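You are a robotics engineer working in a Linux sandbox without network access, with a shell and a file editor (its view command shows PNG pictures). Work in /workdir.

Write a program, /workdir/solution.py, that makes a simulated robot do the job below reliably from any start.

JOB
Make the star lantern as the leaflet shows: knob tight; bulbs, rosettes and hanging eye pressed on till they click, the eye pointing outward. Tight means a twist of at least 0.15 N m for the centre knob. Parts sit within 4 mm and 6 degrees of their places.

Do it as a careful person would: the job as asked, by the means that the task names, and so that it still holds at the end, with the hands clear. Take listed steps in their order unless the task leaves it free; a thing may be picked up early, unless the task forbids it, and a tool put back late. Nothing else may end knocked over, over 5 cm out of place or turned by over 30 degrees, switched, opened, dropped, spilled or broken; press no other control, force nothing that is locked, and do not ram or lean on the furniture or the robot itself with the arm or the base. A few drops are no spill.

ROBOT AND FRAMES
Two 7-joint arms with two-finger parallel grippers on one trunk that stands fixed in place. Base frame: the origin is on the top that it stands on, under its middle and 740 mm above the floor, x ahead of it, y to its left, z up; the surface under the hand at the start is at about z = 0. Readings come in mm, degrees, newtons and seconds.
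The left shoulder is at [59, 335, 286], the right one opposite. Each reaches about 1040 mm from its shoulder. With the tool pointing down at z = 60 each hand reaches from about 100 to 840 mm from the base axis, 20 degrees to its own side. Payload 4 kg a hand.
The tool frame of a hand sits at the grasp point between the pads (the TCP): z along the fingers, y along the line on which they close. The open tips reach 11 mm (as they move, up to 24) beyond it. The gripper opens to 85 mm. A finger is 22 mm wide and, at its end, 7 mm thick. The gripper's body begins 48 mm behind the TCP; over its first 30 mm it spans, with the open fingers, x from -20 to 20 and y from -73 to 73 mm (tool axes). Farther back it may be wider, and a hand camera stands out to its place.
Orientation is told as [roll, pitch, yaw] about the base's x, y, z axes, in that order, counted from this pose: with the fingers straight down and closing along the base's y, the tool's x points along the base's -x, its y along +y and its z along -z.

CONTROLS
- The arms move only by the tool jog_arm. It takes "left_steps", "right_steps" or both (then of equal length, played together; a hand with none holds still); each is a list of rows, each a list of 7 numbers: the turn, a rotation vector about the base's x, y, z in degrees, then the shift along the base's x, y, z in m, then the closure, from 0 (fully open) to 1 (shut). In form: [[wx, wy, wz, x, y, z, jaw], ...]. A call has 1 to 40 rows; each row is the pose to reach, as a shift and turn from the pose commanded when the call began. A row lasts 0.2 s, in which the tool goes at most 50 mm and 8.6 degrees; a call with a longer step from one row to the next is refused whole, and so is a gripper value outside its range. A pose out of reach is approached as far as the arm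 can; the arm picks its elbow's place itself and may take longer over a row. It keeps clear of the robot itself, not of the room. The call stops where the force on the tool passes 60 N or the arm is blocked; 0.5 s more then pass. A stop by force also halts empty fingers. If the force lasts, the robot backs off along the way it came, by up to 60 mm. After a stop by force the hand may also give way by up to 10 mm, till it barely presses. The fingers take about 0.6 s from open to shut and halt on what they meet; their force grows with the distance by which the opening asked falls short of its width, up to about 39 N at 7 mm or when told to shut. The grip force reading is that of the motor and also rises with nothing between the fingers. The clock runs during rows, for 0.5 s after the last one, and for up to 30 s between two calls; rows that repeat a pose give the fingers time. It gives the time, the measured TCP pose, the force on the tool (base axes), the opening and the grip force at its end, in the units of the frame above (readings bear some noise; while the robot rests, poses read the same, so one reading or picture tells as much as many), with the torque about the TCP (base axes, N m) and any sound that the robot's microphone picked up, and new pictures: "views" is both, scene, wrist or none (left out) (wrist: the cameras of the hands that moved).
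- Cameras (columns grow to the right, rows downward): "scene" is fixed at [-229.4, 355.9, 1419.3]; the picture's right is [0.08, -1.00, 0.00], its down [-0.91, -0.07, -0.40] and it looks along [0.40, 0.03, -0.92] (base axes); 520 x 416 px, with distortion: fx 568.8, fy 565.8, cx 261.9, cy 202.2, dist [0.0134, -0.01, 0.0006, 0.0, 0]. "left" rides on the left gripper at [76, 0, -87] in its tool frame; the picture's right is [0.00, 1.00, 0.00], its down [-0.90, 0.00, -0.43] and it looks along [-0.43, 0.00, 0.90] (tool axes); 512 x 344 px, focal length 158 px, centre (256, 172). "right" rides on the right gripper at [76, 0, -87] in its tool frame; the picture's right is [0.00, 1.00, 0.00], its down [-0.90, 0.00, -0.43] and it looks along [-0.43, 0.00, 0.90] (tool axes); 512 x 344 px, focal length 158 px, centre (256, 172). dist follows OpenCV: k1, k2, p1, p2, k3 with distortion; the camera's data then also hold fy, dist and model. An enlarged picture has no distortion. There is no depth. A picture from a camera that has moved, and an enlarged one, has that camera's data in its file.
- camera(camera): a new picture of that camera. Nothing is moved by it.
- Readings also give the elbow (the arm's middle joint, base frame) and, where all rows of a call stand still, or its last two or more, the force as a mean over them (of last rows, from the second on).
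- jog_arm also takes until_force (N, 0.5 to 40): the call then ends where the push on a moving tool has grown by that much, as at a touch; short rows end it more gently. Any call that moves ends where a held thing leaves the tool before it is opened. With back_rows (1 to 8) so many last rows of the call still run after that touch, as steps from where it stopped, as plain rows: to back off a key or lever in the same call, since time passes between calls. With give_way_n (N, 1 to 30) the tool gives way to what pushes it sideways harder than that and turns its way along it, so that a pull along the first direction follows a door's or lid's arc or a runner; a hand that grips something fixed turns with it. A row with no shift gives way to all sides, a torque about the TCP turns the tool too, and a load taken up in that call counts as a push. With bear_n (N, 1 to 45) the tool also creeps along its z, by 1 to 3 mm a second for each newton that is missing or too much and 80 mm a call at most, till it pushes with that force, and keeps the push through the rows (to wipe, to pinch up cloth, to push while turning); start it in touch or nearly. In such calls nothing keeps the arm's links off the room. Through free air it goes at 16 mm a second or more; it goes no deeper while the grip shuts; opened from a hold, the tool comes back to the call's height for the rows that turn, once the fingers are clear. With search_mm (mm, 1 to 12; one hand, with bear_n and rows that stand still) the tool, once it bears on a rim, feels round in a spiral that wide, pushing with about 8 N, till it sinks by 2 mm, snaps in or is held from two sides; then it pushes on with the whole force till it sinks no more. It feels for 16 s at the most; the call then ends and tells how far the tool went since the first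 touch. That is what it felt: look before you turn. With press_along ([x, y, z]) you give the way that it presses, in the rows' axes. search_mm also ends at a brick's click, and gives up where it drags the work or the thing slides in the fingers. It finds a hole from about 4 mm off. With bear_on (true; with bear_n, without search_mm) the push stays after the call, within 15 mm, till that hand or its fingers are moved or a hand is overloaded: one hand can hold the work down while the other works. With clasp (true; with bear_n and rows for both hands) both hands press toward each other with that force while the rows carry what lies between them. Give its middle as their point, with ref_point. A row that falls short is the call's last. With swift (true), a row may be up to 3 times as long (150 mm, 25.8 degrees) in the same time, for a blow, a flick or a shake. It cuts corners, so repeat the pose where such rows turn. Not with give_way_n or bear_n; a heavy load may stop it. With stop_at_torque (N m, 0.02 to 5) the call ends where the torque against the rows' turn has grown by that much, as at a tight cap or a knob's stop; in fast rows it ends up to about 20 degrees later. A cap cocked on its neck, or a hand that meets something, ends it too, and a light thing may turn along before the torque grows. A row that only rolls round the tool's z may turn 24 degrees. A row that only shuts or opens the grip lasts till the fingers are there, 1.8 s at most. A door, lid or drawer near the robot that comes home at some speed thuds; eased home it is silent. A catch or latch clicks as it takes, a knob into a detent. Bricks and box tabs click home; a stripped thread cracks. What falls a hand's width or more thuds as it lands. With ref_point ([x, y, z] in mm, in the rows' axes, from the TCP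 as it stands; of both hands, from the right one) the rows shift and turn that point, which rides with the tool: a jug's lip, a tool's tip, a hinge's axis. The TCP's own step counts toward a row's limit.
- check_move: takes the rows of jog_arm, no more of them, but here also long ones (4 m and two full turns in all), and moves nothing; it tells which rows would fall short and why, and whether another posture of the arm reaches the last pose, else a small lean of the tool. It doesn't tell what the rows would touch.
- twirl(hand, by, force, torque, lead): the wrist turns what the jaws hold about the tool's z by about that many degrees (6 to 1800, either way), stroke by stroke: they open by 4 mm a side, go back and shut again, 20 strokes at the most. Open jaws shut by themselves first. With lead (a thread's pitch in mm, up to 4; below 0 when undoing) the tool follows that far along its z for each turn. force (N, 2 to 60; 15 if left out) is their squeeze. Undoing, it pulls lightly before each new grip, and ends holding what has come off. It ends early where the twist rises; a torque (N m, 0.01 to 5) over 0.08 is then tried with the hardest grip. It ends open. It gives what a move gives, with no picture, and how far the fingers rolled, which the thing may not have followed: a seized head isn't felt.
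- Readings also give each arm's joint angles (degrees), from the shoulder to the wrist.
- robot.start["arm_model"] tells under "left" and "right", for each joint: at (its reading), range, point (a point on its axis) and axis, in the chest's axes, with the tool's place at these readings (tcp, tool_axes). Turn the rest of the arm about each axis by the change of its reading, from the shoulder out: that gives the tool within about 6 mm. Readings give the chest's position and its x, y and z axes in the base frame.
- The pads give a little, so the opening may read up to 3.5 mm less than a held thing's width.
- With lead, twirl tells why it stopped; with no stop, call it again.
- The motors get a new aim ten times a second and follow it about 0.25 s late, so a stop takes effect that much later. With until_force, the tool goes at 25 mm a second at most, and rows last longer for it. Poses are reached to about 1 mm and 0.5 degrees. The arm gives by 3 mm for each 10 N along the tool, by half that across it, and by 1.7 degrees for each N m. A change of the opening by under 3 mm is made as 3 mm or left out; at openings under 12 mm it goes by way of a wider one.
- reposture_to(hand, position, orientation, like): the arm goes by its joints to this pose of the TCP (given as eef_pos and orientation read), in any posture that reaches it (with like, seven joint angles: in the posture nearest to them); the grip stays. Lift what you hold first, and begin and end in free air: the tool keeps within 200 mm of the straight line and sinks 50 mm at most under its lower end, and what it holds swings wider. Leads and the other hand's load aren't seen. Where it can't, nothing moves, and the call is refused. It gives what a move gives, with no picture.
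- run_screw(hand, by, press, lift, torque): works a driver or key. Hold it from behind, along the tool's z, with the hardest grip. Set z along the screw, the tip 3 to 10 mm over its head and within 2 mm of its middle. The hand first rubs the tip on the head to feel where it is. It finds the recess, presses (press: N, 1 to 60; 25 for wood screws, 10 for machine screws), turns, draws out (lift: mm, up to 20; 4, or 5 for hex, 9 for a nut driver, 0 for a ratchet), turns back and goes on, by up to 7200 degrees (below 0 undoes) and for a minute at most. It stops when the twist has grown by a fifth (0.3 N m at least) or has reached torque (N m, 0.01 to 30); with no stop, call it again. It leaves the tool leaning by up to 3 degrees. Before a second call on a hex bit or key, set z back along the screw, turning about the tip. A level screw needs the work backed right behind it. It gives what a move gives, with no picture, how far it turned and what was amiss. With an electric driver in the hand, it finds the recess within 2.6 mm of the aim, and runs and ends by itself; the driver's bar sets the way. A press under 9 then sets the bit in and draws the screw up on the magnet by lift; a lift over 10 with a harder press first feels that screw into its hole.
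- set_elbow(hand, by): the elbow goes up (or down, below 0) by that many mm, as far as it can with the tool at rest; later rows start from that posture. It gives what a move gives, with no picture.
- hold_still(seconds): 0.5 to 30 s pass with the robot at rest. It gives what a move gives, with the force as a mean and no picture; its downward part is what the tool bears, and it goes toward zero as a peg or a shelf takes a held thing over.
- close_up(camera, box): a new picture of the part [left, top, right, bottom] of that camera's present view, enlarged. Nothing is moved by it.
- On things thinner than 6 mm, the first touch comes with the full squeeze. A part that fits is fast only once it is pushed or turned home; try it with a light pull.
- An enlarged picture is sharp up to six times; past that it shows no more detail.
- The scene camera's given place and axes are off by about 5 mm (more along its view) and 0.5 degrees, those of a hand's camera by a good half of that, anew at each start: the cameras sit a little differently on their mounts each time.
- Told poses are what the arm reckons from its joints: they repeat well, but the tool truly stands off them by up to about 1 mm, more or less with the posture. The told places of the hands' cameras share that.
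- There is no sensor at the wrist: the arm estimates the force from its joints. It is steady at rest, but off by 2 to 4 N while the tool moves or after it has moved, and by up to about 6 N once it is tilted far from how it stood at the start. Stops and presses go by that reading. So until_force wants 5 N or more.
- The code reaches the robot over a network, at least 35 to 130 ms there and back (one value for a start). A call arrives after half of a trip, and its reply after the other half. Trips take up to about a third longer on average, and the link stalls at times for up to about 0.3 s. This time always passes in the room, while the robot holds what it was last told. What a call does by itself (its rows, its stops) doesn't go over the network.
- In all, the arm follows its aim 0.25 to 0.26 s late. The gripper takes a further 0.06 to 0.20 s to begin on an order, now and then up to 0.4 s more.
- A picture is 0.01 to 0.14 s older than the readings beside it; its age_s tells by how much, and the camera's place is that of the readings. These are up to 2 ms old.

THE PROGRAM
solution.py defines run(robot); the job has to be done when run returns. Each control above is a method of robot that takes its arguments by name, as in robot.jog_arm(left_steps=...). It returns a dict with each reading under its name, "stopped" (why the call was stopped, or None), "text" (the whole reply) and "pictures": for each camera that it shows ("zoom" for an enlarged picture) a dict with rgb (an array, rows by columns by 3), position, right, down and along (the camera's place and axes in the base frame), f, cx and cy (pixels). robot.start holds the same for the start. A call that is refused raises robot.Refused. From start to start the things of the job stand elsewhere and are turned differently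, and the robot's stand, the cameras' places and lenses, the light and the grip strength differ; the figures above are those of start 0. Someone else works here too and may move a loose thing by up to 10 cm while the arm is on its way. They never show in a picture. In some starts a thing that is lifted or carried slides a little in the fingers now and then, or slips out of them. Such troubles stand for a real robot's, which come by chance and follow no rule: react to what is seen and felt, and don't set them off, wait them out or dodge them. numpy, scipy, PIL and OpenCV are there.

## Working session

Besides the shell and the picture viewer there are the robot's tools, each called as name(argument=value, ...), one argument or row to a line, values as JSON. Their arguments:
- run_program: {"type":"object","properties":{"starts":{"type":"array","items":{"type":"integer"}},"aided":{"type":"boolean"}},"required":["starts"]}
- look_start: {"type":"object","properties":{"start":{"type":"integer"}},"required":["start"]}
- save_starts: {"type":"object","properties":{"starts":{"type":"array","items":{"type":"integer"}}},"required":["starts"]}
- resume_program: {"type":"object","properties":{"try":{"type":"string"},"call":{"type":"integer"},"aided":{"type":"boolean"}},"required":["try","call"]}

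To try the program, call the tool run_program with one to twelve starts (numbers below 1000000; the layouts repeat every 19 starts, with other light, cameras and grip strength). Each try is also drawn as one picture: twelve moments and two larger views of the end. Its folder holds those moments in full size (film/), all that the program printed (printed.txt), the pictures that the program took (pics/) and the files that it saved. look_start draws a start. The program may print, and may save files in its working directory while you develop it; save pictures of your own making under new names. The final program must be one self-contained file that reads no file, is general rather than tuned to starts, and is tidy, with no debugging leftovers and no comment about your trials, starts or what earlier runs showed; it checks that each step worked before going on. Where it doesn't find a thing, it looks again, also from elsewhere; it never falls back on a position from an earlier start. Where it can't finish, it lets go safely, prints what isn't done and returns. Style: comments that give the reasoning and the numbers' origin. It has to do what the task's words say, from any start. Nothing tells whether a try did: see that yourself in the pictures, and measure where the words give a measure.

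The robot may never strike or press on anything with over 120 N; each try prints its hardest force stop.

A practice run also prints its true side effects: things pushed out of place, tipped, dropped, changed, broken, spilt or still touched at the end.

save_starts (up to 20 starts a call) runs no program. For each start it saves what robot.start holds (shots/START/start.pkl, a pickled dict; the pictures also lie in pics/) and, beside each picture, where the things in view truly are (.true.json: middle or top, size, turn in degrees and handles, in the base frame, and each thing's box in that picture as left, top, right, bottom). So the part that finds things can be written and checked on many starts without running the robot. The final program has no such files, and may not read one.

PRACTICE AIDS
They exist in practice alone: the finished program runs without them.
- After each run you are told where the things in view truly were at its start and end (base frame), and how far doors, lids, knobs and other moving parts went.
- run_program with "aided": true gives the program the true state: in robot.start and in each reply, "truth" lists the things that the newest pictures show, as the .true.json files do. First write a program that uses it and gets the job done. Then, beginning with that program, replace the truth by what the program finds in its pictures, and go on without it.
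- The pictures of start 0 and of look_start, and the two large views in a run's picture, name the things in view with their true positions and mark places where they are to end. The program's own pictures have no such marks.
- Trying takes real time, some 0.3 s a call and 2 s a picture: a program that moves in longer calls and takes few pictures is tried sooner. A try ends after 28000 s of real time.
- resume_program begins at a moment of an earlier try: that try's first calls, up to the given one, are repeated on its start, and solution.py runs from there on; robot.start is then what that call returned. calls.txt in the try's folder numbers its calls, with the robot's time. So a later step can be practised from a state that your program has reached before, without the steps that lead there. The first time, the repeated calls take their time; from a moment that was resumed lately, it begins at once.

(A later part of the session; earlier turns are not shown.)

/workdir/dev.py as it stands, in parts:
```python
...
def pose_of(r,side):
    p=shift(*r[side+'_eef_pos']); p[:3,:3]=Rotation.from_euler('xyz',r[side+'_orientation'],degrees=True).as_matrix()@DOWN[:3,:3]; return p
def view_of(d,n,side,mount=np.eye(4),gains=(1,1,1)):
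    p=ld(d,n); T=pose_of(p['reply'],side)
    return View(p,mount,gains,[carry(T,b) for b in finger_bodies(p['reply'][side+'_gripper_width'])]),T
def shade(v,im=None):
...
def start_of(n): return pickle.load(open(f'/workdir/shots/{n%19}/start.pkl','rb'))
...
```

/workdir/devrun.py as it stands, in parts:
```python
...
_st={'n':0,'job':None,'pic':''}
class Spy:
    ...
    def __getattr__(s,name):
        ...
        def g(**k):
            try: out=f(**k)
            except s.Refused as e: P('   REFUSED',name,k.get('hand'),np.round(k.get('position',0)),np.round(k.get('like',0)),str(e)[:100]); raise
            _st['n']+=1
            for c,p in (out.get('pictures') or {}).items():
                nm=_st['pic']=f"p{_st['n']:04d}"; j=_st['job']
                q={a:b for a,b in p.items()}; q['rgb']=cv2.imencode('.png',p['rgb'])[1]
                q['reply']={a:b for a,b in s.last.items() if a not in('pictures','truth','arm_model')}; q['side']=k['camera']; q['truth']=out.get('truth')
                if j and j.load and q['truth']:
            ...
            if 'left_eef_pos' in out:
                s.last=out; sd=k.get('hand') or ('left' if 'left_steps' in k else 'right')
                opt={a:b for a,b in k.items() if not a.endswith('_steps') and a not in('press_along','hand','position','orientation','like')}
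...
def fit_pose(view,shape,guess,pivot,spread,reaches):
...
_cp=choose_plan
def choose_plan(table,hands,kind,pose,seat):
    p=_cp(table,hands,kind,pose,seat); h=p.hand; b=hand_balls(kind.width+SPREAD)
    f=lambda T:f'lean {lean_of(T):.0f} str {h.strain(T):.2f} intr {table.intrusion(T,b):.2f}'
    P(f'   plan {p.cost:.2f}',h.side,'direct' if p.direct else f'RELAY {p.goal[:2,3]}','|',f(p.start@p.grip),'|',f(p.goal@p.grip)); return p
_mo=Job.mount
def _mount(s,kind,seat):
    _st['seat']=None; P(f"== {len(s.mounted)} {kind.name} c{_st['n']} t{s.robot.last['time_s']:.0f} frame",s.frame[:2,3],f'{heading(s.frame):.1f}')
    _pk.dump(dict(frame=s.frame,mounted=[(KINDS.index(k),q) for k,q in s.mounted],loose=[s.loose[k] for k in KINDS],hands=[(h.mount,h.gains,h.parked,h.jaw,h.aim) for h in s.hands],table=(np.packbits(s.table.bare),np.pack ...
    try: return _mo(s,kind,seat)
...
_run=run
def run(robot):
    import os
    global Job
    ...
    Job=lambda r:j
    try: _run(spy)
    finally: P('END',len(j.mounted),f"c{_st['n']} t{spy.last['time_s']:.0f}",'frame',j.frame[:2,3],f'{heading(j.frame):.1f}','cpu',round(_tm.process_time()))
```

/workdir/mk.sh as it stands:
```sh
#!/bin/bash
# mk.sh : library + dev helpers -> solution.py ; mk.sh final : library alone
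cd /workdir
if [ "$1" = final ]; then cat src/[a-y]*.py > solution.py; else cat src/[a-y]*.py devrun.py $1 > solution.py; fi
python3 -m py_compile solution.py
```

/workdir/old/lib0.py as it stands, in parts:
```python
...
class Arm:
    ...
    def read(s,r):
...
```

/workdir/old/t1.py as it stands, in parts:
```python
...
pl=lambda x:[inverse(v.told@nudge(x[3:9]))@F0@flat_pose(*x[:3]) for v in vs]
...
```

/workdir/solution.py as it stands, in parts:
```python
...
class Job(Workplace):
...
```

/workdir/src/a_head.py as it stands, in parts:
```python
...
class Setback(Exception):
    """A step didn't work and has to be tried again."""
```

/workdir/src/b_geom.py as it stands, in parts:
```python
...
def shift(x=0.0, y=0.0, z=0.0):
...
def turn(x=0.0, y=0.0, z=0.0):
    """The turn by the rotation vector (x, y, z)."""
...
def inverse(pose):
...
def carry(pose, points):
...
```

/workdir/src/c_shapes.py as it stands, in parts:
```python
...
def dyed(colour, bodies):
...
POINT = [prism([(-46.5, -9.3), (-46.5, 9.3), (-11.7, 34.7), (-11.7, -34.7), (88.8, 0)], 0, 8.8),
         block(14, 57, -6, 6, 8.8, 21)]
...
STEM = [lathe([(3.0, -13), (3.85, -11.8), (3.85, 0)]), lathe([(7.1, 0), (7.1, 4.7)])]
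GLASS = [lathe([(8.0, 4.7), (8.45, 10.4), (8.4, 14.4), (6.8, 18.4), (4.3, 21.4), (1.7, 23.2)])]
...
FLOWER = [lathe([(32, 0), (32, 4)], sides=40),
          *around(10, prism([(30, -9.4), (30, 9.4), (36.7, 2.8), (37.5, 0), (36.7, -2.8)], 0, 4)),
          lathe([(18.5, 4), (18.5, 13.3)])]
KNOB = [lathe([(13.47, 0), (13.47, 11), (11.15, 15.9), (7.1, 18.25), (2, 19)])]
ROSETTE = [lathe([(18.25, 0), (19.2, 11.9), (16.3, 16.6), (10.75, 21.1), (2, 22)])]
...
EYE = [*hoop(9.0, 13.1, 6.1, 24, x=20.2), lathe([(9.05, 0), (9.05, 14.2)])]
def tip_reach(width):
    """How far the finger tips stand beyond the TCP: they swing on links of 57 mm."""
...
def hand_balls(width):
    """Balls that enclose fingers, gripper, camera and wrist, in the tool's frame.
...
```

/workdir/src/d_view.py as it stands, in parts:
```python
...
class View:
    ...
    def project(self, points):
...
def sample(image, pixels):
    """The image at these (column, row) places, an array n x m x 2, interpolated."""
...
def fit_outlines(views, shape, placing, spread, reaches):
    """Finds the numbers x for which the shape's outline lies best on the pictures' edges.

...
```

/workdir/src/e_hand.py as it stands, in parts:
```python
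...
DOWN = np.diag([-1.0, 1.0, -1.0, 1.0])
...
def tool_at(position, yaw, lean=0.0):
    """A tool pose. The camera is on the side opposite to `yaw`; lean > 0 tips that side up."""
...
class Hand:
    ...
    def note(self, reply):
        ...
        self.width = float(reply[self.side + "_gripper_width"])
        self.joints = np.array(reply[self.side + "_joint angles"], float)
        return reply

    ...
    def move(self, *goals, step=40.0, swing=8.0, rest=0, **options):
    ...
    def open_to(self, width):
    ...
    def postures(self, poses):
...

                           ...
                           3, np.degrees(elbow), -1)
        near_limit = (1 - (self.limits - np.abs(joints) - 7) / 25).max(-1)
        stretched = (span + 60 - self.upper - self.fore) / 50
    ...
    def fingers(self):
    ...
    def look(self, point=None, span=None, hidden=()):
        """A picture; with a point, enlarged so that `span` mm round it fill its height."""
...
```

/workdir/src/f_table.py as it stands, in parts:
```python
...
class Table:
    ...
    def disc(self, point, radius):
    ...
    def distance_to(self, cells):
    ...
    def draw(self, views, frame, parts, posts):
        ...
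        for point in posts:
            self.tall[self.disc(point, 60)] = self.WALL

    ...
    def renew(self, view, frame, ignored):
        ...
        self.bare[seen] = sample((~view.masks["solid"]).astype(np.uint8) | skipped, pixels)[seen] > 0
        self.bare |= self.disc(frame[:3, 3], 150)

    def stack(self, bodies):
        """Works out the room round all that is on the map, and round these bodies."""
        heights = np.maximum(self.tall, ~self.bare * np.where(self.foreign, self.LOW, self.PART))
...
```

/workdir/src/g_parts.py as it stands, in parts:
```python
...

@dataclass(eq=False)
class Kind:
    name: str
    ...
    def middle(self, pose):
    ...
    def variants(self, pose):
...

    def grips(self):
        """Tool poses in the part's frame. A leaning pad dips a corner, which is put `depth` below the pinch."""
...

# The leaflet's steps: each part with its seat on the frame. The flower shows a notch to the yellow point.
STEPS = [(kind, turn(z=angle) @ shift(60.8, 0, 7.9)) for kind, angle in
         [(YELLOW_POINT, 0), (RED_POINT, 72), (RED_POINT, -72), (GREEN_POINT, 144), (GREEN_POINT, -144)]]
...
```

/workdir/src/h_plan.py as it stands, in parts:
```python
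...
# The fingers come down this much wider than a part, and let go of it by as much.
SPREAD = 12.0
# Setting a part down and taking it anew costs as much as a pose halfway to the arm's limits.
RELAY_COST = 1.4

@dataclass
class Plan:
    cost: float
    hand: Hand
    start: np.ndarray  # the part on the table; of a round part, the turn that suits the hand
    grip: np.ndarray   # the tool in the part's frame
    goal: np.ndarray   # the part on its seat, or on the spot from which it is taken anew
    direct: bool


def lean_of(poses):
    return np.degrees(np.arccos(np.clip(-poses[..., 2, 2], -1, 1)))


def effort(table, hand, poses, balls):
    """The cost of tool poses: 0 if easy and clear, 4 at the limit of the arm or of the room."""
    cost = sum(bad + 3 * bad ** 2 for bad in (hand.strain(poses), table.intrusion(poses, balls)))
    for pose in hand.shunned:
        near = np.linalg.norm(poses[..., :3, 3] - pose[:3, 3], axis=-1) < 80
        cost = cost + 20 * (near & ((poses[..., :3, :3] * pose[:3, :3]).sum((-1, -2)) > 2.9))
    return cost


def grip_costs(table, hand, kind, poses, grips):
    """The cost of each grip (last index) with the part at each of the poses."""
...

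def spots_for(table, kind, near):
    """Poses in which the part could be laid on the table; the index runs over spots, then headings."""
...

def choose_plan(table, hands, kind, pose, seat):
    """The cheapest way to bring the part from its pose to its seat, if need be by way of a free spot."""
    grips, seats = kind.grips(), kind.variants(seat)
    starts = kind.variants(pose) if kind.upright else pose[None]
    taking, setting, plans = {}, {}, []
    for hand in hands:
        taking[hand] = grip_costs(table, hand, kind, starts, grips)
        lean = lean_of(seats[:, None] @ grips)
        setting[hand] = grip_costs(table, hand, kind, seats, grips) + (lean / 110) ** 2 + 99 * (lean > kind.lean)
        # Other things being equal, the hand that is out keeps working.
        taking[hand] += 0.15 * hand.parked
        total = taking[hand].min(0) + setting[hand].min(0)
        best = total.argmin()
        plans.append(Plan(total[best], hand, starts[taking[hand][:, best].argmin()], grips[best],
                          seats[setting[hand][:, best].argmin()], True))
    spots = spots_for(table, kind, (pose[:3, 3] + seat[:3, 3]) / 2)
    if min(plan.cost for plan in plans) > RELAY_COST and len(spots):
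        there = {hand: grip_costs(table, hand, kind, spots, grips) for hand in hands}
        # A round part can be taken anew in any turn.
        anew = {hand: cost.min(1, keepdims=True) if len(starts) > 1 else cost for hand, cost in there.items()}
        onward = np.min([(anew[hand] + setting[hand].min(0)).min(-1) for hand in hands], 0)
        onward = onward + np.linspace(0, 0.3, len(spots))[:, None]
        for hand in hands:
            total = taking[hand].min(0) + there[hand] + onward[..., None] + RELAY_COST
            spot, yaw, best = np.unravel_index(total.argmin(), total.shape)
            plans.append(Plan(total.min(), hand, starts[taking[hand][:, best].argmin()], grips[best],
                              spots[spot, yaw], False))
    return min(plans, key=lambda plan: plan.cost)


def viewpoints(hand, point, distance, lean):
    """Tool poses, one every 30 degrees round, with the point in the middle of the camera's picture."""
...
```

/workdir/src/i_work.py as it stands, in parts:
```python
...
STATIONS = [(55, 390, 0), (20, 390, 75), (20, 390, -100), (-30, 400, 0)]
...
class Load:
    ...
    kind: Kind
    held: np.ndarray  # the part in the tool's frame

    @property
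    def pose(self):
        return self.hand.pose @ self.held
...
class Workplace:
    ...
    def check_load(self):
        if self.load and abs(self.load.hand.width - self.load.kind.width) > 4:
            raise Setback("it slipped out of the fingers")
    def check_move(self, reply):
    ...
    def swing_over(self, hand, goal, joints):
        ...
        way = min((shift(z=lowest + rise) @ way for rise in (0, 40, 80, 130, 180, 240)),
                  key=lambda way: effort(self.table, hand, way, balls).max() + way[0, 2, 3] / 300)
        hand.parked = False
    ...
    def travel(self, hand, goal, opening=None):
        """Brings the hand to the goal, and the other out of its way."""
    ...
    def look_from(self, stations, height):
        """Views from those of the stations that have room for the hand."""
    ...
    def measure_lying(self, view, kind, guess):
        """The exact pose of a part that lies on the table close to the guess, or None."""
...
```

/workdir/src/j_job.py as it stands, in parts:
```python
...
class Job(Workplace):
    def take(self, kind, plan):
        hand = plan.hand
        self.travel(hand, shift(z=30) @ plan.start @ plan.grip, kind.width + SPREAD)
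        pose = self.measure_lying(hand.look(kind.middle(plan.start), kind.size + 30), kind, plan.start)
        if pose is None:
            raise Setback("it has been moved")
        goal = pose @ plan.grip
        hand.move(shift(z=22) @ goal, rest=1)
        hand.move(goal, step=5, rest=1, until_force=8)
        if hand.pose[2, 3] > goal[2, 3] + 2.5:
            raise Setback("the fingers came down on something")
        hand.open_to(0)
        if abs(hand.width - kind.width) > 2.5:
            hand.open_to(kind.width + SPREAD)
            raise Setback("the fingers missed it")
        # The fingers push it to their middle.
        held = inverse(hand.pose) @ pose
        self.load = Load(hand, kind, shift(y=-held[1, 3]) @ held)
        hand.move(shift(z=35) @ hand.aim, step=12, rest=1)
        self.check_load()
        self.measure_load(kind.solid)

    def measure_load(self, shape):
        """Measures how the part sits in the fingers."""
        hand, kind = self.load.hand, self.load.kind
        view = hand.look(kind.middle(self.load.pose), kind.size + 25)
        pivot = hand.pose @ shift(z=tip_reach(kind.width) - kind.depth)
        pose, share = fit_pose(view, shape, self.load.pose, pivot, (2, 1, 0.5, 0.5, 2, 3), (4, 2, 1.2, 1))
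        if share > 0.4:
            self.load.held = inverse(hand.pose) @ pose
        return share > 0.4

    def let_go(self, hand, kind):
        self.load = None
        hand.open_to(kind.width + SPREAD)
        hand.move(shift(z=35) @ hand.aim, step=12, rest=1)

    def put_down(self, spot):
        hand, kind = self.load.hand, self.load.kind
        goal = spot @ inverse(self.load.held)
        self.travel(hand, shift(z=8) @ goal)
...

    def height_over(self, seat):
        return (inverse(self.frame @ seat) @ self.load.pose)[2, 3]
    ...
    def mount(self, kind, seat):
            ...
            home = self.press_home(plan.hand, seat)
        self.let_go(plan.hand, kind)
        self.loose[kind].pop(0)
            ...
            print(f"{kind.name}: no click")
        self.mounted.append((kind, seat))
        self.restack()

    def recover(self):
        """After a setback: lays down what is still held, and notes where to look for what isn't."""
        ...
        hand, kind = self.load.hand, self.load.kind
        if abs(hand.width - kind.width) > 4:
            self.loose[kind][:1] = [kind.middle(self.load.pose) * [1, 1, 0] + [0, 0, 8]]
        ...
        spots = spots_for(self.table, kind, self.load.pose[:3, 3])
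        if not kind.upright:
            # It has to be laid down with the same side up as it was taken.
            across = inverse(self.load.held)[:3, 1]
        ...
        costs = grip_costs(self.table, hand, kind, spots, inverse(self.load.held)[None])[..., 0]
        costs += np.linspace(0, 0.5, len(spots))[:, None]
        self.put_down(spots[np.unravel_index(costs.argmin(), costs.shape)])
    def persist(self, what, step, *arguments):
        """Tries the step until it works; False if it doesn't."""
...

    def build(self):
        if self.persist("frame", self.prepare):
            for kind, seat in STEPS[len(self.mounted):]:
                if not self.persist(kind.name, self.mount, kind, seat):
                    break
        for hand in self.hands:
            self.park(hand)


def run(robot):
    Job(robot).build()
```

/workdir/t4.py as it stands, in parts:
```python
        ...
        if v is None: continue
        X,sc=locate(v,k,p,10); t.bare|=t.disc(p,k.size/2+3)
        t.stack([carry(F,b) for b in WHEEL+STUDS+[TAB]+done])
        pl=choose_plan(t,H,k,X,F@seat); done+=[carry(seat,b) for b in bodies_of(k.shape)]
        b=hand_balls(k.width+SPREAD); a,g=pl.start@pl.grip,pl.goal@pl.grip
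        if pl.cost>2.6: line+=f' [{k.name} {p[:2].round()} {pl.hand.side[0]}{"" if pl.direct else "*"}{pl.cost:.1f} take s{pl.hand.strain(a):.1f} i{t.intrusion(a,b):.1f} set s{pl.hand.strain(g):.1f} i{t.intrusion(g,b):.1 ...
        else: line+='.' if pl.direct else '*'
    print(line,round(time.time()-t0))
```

View /workdir/v/t.png

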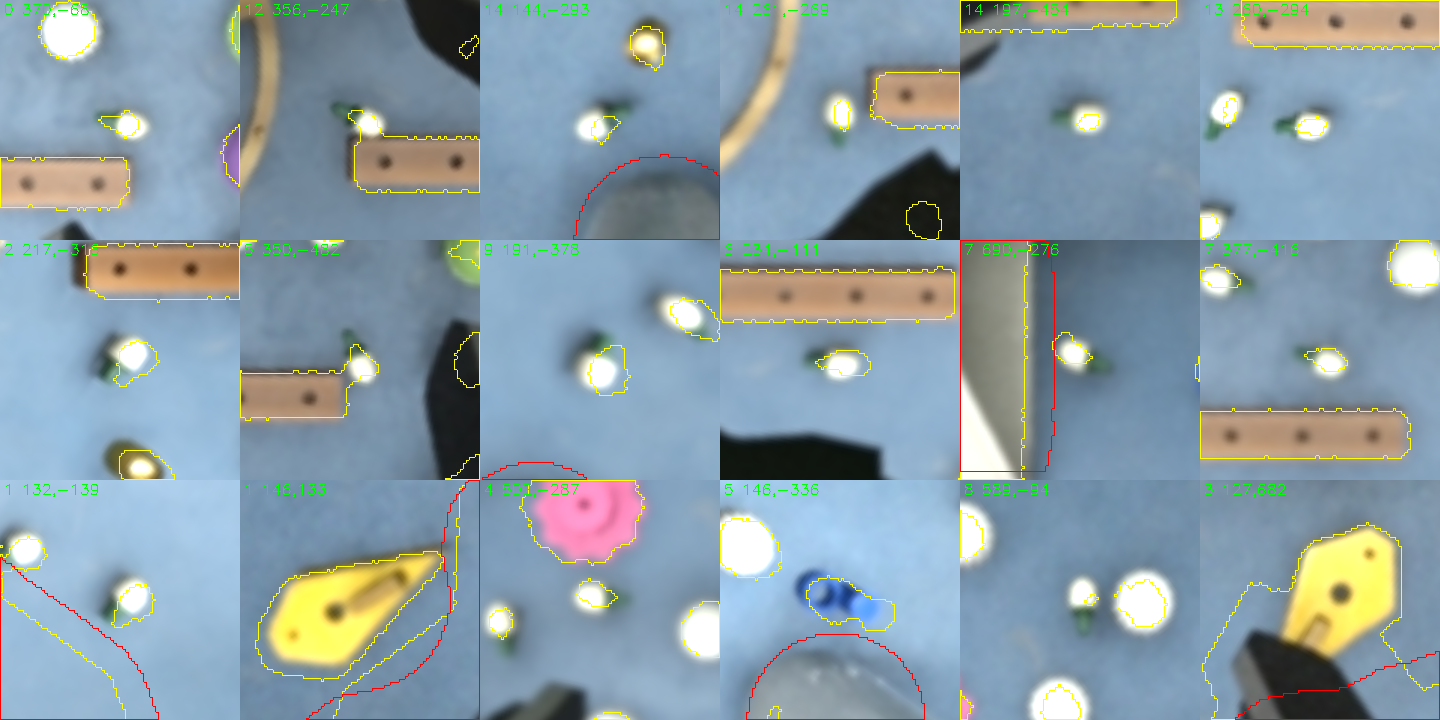

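```bash
cd /workdir && cat > ed.py <<'EOF'
def sub(f,a,b,n=1):
    s=open(f).read(); assert s.count(a)>=1,(f,a); open(f,'w').write(s.replace(a,b) if n==0 else s.replace(a,b,n))
def between(f,a,b,new):
    s=open(f).read(); i=s.index(a); j=s.index(b,i) if b else len(s); open(f,'w').write(s[:i]+new+s[j:])
import glob
A,B,C,D,E,F,G,H,I,J=sorted(glob.glob('/workdir/src/[a-j]*.py')); R='/workdir/devrun.py'
EOF
python3 - <<'EOF'
from ed import *
between(G,'@dataclass(eq=False)\nclass Kind','    @property\n    def upright','''@dataclass
class Pinch:
    point: tuple  # what the pads close on, from a level pose under the middle of the lying part
    yaw: float    # 0 to close across the part, 90 along it
    width: float  # of the part there
    depth: float  # how far the pads may reach below the point


@dataclass(eq=False)
class Kind:
    name: str
    shape: list        # in its colours
    lying: np.ndarray  # its pose on the table, from a level pose under its middle
    size: float        # across, on the table
    turns: int         # in how many ways it is the same, turned about its own z
    pinches: list      # it is set in with the first; the others get it out of a tight place
    mouth: float       # how high over its seat it first meets socket, post or peg
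    rest: float        # how high over its seat it rests before it is pressed or screwed home
    lean: float = 36   # how far the tool may lean while it is set in

''')
between(G,'    def grips(self)','# The leaflet\'s steps','''    def grips(self, pinch):
        """Tool poses in the part's frame. A leaning pad dips a corner, which is put at the pinch's depth."""
        grips = []
        for lean in (0, 20, -20, 35, -35) if self.upright else (0, 20, -20, 35, -35, 55):
            sine, cosine = abs(math.sin(math.radians(lean))), math.cos(math.radians(lean))
            from_side = min(11.0, 0.7 * pinch.depth / max(sine, 1e-6))
            from_tip = (pinch.depth - from_side * sine) / cosine
            on_pad = shift(math.copysign(11 - from_side, -lean), 0, tip_reach(pinch.width) - from_tip)
            grips += [inverse(self.lying) @ tool_at(pinch.point, pinch.yaw + yaw, lean) @ inverse(on_pad)
                      for yaw in (0, 180)]
        return np.array(grips)


def star_point(colour):
    handle = [Pinch((6, 0, 16), 0, 12, 5.5), Pinch((14.5, 0, 16), 90, 43, 5.5)]
    return Kind(colour + " point", dyed(colour, POINT), shift(x=-21), 136, 1, handle, 12.9, 0)


YELLOW_POINT, RED_POINT, GREEN_POINT = (star_point(colour) for colour in ("yellow", "red", "green"))
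# A bulb lies on its side and has to stand: the tool leans one way to take it, the other to set it in.
BULB = Kind("bulb", dyed("green", STEM) + dyed("white", GLASS), shift(-5, 0, 8.5) @ turn(y=90), 37, 24,
            [Pinch((8.5, 0, 8.5), 0, 16.9, 7), Pinch((-17.5, 0, 7.5), 0, 7.7, 6), Pinch((0, 0, 8), 90, 36.2, 6.5)],
            13.0, 1.2, lean=56)
CENTRE_FLOWER = Kind("flower", dyed("pink", FLOWER), shift(), 75, 10, [Pinch((0, 0, 9.5), 0, 37, 4.2)], 27.0, 0)
# The wrist can only screw the knob on with the tool in line with the post.
CENTRE_KNOB = Kind("knob", dyed("gold", KNOB), shift(), 27, 24, [Pinch((0, 0, 7), 0, 26.9, 4.5)], 14.0, 6.7, lean=5)
WHITE_ROSETTE = Kind("rosette", dyed("white", ROSETTE), shift(), 39, 24, [Pinch((0, 0, 8), 0, 38, 5.7)], 9.1, 1.1)
HANGING_EYE = Kind("eye", dyed("blue", EYE), shift(x=-12), 43, 1,
                   [Pinch((-15, 0, 8), 0, 18.1, 5.8), Pinch((0, 0, 4.5), 90, 42.4, 3.3)], 9.1, 1.1)

''')
sub(H,'SPREAD = 12.0','SPREAD = 9.0')
sub(H,"""    grip: np.ndarray   # the tool in the part's frame
""","""    pinch: Pinch
    grip: np.ndarray   # the tool in the part's frame
""")
between(H,'def grip_costs','def spots_for','''def grip_costs(table, hand, poses, grips, width):
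    """The cost of each grip (last index) with the part at each of the poses."""
    tools = poses[..., None, :, :] @ grips
    return effort(table, hand, tools, hand_balls(width + SPREAD)) + (lean_of(tools) / 100) ** 2


''')
between(H,'def choose_plan','def viewpoints','''def choose_plan(table, hands, kind, pose, seat):
    """The cheapest way to bring the part from its pose to its seat, if need be by way of a free spot."""
    def costs(hand, poses, pinch=kind.pinches[0]):
        return grip_costs(table, hand, poses, kind.grips(pinch), pinch.width)

    def cheapest(hand, pinch, goals, ending, direct):
        # Other things being equal, the hand that is out keeps working.
        taking = costs(hand, starts, pinch) + 0.15 * hand.parked
        total = taking.min(0) + ending
        best = np.unravel_index(total.argmin(), total.shape)
        return Plan(total[best], hand, starts[taking[:, best[-1]].argmin()], pinch, kind.grips(pinch)[best[-1]],
                    goals[best[:-1]], direct)

    starts, seats = kind.variants(pose) if kind.upright else pose[None], kind.variants(seat)
    lean = lean_of(seats[:, None] @ kind.grips(kind.pinches[0]))
    setting = {hand: costs(hand, seats) + (lean / 110) ** 2 + 99 * (lean > kind.lean) for hand in hands}
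    plans = [cheapest(hand, kind.pinches[0], seats, setting[hand], True) for hand in hands]
    spots = spots_for(table, kind, (pose[:3, 3] + seat[:3, 3]) / 2)
    if min(plan.cost for plan in plans) > RELAY_COST and len(spots):
        onward = np.min([(costs(hand, spots) + setting[hand].min(0)).min(-1) for hand in hands], 0)
        if len(starts) > 1:
            # A round part can be taken anew in any turn.
            onward[:] = onward.min(1, keepdims=True)
        onward += RELAY_COST + np.linspace(0, 0.3, len(spots))[:, None]
        plans += [cheapest(hand, pinch, spots, costs(hand, spots, pinch) + onward[..., None] + 0.6 * number, False)
                  for hand in hands for number, pinch in enumerate(kind.pinches)]
    return min(plans, key=lambda plan: plan.cost)


''')
sub(F,"self.disc(point, 60)] = self.WALL","self.disc(point, 54)] = self.WALL")
sub(F,"""        self.bare |= self.disc(frame[:3, 3], 150)
""","""        self.bare |= self.disc(frame[:3, 3], 150)
        # The wooden things, frame and rack, are no higher than the parts.
        self.foreign &= self.distance_to(seen & (sample(view.masks["wood"].astype(np.uint8), pixels) > 0)) > 10
""")
sub(I,"""    held: np.ndarray  # the part in the tool's frame
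""","""    pinch: Pinch
    width: float      # the opening as it read when the fingers had closed
    held: np.ndarray  # the part in the tool's frame

    @property
    def lost(self):
        return abs(self.hand.width - self.width) > 3
""")
sub(I,"if self.load and abs(self.load.hand.width - self.load.kind.width) > 4:","if self.load and self.load.lost:")
between(J,'    def take(self','    def height_over','''    def take(self, kind, plan):
        hand, pinch = plan.hand, plan.pinch
        self.travel(hand, shift(z=30) @ plan.start @ plan.grip, pinch.width + SPREAD)
        pose = self.measure_lying(hand.look(kind.middle(plan.start), kind.size + 30), kind, plan.start)
        if pose is None:
            raise Setback("it has been moved")
        goal = pose @ plan.grip
        hand.move(shift(z=22) @ goal, rest=1)
        hand.move(goal, step=5, rest=1, until_force=8)
        if hand.pose[2, 3] > goal[2, 3] + 2.5:
            hand.shunned.append(goal)
            raise Setback("the fingers came down on something")
        hand.open_to(0)
        # The pads give, so the opening reads up to 3.5 mm less than the part's width.
        if not -4.5 < hand.width - pinch.width < 1.5:
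            hand.open_to(pinch.width + SPREAD)
            raise Setback("the fingers missed it")
        # The fingers push it to their middle.
        held = inverse(hand.pose) @ pose
        off_middle = carry(held @ inverse(kind.lying), pinch.point)[1]
        self.load = Load(hand, kind, pinch, hand.width, shift(y=-off_middle) @ held)
        self.check_move(hand.move(shift(z=35) @ hand.aim, step=12, rest=1))
        self.measure_load(kind.solid)

    def measure_load(self, shape):
        """Measures how the part sits in the fingers."""
        hand, kind, pinch = self.load.hand, self.load.kind, self.load.pinch
        view = hand.look(kind.middle(self.load.pose), kind.size + 25)
        pivot = hand.pose @ shift(z=tip_reach(pinch.width) - pinch.depth)
        pose, share = fit_pose(view, shape, self.load.pose, pivot, (2, 1, 0.5, 0.5, 2, 3), (4, 2, 1.2, 1))
        if share > 0.4:
            self.load.held = inverse(hand.pose) @ pose
        return share > 0.4

    def let_go(self):
        hand, pinch, self.load = self.load.hand, self.load.pinch, None
        hand.open_to(pinch.width + SPREAD)
        hand.move(shift(z=35) @ hand.aim, step=12, rest=1)

    def put_down(self, spot):
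        hand, kind = self.load.hand, self.load.kind
        goal = spot @ inverse(self.load.held)
        self.travel(hand, shift(z=8) @ goal)
        hand.move(shift(z=-3) @ goal, step=2, until_force=6)
        self.loose[kind][:1] = [kind.middle(spot)]
        self.let_go()

''')
sub(J,"self.let_go(plan.hand, kind)","self.let_go()")
sub(J,"if abs(hand.width - kind.width) > 4:","if self.load.lost:")
between(J,"        if not kind.upright:\n            # It has","        costs +=","""        costs = grip_costs(self.table, hand, spots, inverse(self.load.held)[None], self.load.pinch.width)[..., 0]
""")
sub(J,"""        self.mounted.append((kind, seat))
""","""        self.mounted.append((kind, seat))
        for hand in self.hands:
            hand.shunned.clear()
""")
sub(R,"b=hand_balls(kind.width+SPREAD)","b=hand_balls(p.pinch.width+SPREAD)")
sub(R,"f'RELAY {p.goal[:2,3]}'","f'RELAY{kind.pinches.index(p.pinch)} {p.goal[:2,3]}'")
sub('t4.py',"hand_balls(k.width+SPREAD)","hand_balls(pl.pinch.width+SPREAD)")
sub('t4.py','else "*"}','else "*"+str(k.pinches.index(pl.pinch))}')
sub('t4.py',"t.bare|=t.disc(p,k.size/2+3)","t.bare|=t.disc(p,k.size/2+3); t.foreign&=t.distance_to(sample(v.masks['wood'].astype(np.uint8),v.project(t.points))>0)>10")
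sub('t4.py',"pl.cost>2.6","pl.cost>4")
sub('t4.py',"'.' if pl.direct else '*'","'.' if pl.direct else str(k.pinches.index(pl.pinch))")
EOF
python3 t4.py
```

```text
0:......1.20........ 7
10:......0 [bulb [ 137. -404.] r*26.2 take s0.7 i0.0 set s0.0 i0.0]00........ 6
18:.................0 5
11:.....000.0.0...... 6
12:......00.1........ 5
13:.....00000........ 6
14:.....0 [bulb [ 144. -293.] l*24.9 take s0.1 i0.6 set s0.1 i0.0]001........ 5
16:......0.0......... 5
17:.....00100........ 6
1: [yellow point [146. 133.] r*16.0 take s0.0 i0.9 set s0.1 i0.0]....000 [bulb [168. -68.] l*08.7 take s0.0 i1.3 set s0.0 i0.0] [bulb [ 132. -139.] l*119.1 take s0.0 i2.2 set s0.0 i0.0]........ 6
2:.....00.01.0...... 6
3:1....0.02.. [knob [135.  62.] r*050.2 take s0.0 i3.8 set s0.0 i0.0].... [rosette [380. 262.] l4.4 take s0.0 i1.0 set s0.0 i0.0]1 8
4:.....1 [bulb [ 260. -495.] r*06.0 take s0.9 i0.0 set s0.1 i0.0]010......0. 6
5:.....000 [bulb [ 221. -446.] r*26.5 take s0.7 i0.3 set s0.0 i0.0]1....... [eye [ 146. -336.] l*033.8 take s0.1 i3.1 set s0.0 i0.0] 6
6:.....0.20 [bulb [ 234. -444.] r*27.2 take s0.8 i0.4 set s0.0 i0.0].... [rosette [ 140. -538.] r5.3 take s0.4 i1.0 set s0.0 i0.0].. [eye [ 95. 645.] l*081.9 take s0.0 i5.0 set s0.0 i0.0] 6
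7:.....1.010........ 7
8: [yellow point [154. 520.] l6.9 take s1.0 i0.0 set s0.8 i0.0]....0.1. [bulb [ 265. -598.] r*05.4 take s0.6 i0.4 set s0.0 i0.0].......0 6
9:..0..002.0........ 6
```

```bash
cd /workdir && python3 - <<'EOF'
from ed import *
sub(G,"""    depth: float  # how far the pads may reach below the point
""","""    depth: float  # how far the pads may reach below the point
    behind: bool = False  # the part is wider further along, so the tool mustn't lean over it
""")
sub(G,"""            grips += [inverse(self.lying) @ tool_at(pinch.point, pinch.yaw + yaw, lean) @ inverse(on_pad)
                      for yaw in (0, 180)]
        return np.array(grips)
""","""            grips += [tool_at(pinch.point, pinch.yaw + yaw, lean) @ inverse(on_pad) for yaw in (0, 180)]
        return inverse(self.lying) @ np.array([grip for grip in grips if not pinch.behind or grip[0, 2] > -0.1])
""")
sub(G,"""            [Pinch((8.5, 0, 8.5), 0, 16.9, 7), Pinch((-17.5, 0, 7.5), 0, 7.7, 6), Pinch((0, 0, 8), 90, 36.2, 6.5)],
            13.0, 1.2, lean=56)""","""            [Pinch((8.5, 0, 8.5), 0, 16.9, 7), Pinch((-17.5, 0, 7.5), 0, 7.7, 6, behind=True),
             Pinch((0, 0, 8), 90, 36.2, 6.5)], 13.0, 1.2, lean=56)""")
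between(J,"    def build(self)","def run(","""    def build(self):
        if self.persist("frame", self.prepare):
            for kind, seat in STEPS[len(self.mounted):]:
                if not self.persist(kind.name, self.mount, kind, seat):
                    break
        for hand in sorted(self.hands, key=lambda hand: hand.parked):
            self.persist("hands clear", self.park, hand)
        if len(self.mounted) < len(STEPS):
            print("Not done:", ", ".join(kind.name for kind, _ in STEPS[len(self.mounted):]))


""")
sub(R,"def _mount(s,kind,seat):\n","def _mount(s,kind,seat):\n    if _st['n']>1300: raise SystemExit\n")
sub(R,"    try: _run(spy)\n","    try: _run(spy)\n    except SystemExit: pass\n")
EOF
./mk.sh
cat > mock.py <<'EOF'
# dry run of the code paths with a fake robot that replays black-box kinematics (no pictures of worth)
from dev import *
s=start_of(15)
class Fake:
    Refused=type('Refused',(Exception,),{})
    def __init__(f): f.start=s; f.r={k:v for k,v in s.items() if k not in('pictures',)}; f.r['stopped']=None; f.H={k:Hand(f,k) for k in('left','right')}
    def put(f,side,T,q=None,w=None):
        f.r=dict(f.r); f.r[side+'_eef_pos']=T[:3,3]; f.r[side+'_orientation']=Rotation.from_matrix(T[:3,:3]@DOWN[:3,:3]).as_euler('xyz',degrees=True)
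        if q is not None: f.r[side+'_joint angles']=q
        if w is not None: f.r[side+'_gripper_width']=w
        return f.r
    def reposture_to(f,hand,position,orientation,like):
        print('rep',hand,np.round(position),np.round(like)); return f.put(hand,pose_of({hand+'_eef_pos':position,hand+'_orientation':orientation},hand),like)
    def jog_arm(f,**k):
        side='left' if 'left_steps' in k else 'right'; r=k[side+'_steps'][-1]; T=pose_of(f.r,side); N=turn(*r[:3])@T; N[:3,3]=T[:3,3]+np.array(r[3:6])*1000
        return f.put(side,N,None,85*(1-r[6]))
    def camera(f,camera): return {'pictures':s['pictures']}
j=Job(Fake()); j.look_from(STATIONS,290)
EOF
python3 mock.py
```

```text
rep right [ 434. -432.  308.] [-43.   9. -36. 104.  10.  62.  69.]
rep right [ 281. -654.  342.] [-55.  -3.  -0. 119.  -0.  39.   0.]
rep left [480. 418. 327.] [-22.  11. -15. 103.   7.  54.  69.]
rep left [285. 655. 330.] [-55.  -3.   0. 119.  -0.  40.   0.]
rep left [368. 563. 316.] [-28.   4.   0. 110.  13.  55. -52.]
rep left [427. 469. 330.] [  -0.   12.    0.  101.   27.   71. -104.]
rep left [400. 467. 268.] [-13.  15.   0.  98.  10.  74. -29.]
rep left [402. 460. 268.] [-25.  17.   0.  95.  -6.  78.  47.]
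rep left [427. 469. 290.] [-37.  19.   0.  92. -22.  82. 123.]
rep left [451. 308. 314.] [ -4.   9.   0. 105. -11.  61.  62.]
rep left [407. 135. 330.] [ 30.  -2.   0. 118.  -0.  39.   0.]
rep left [285. 655. 330.] [-55.  -3.   0. 119.  -0.  40.   0.]
rep right [ 281. -654.  330.] [-55.  -3.  -0. 119.  -0.  39.   0.]
rep right [ 364. -562.  316.] [-28.   5.   0. 110.  13.  55. -52.]
rep right [ 424. -468.  330.] [  -0.   12.   -0.  101.   27.   70. -104.]
rep right [ 397. -466.  268.] [-13.  15.   0.  98.  10.  74. -29.]
rep right [ 398. -459.  268.] [-25.  17.   0.  95.  -6.  78.  47.]
rep right [ 424. -468.  290.] [-37.  19.  -0.  92. -22.  82. 123.]
rep right [ 447. -307.  314.] [ -4.   9.   0. 105. -11.  61.  62.]
rep right [ 404. -135.  330.] [ 30.  -2.  -0. 118.  -0.  39.   0.]
```

```bash
cd /workdir && python3 - <<'EOF'
from ed import *
sub(E,"(1 - (self.limits - np.abs(joints) - 7) / 25)","(1 - (self.limits - np.abs(joints) - 5) / 20)")
sub(I,"+ way[0, 2, 3] / 300)","+ way[0, 2, 3] / 200)")
EOF
./mk.sh
```

```text
(no output)
```

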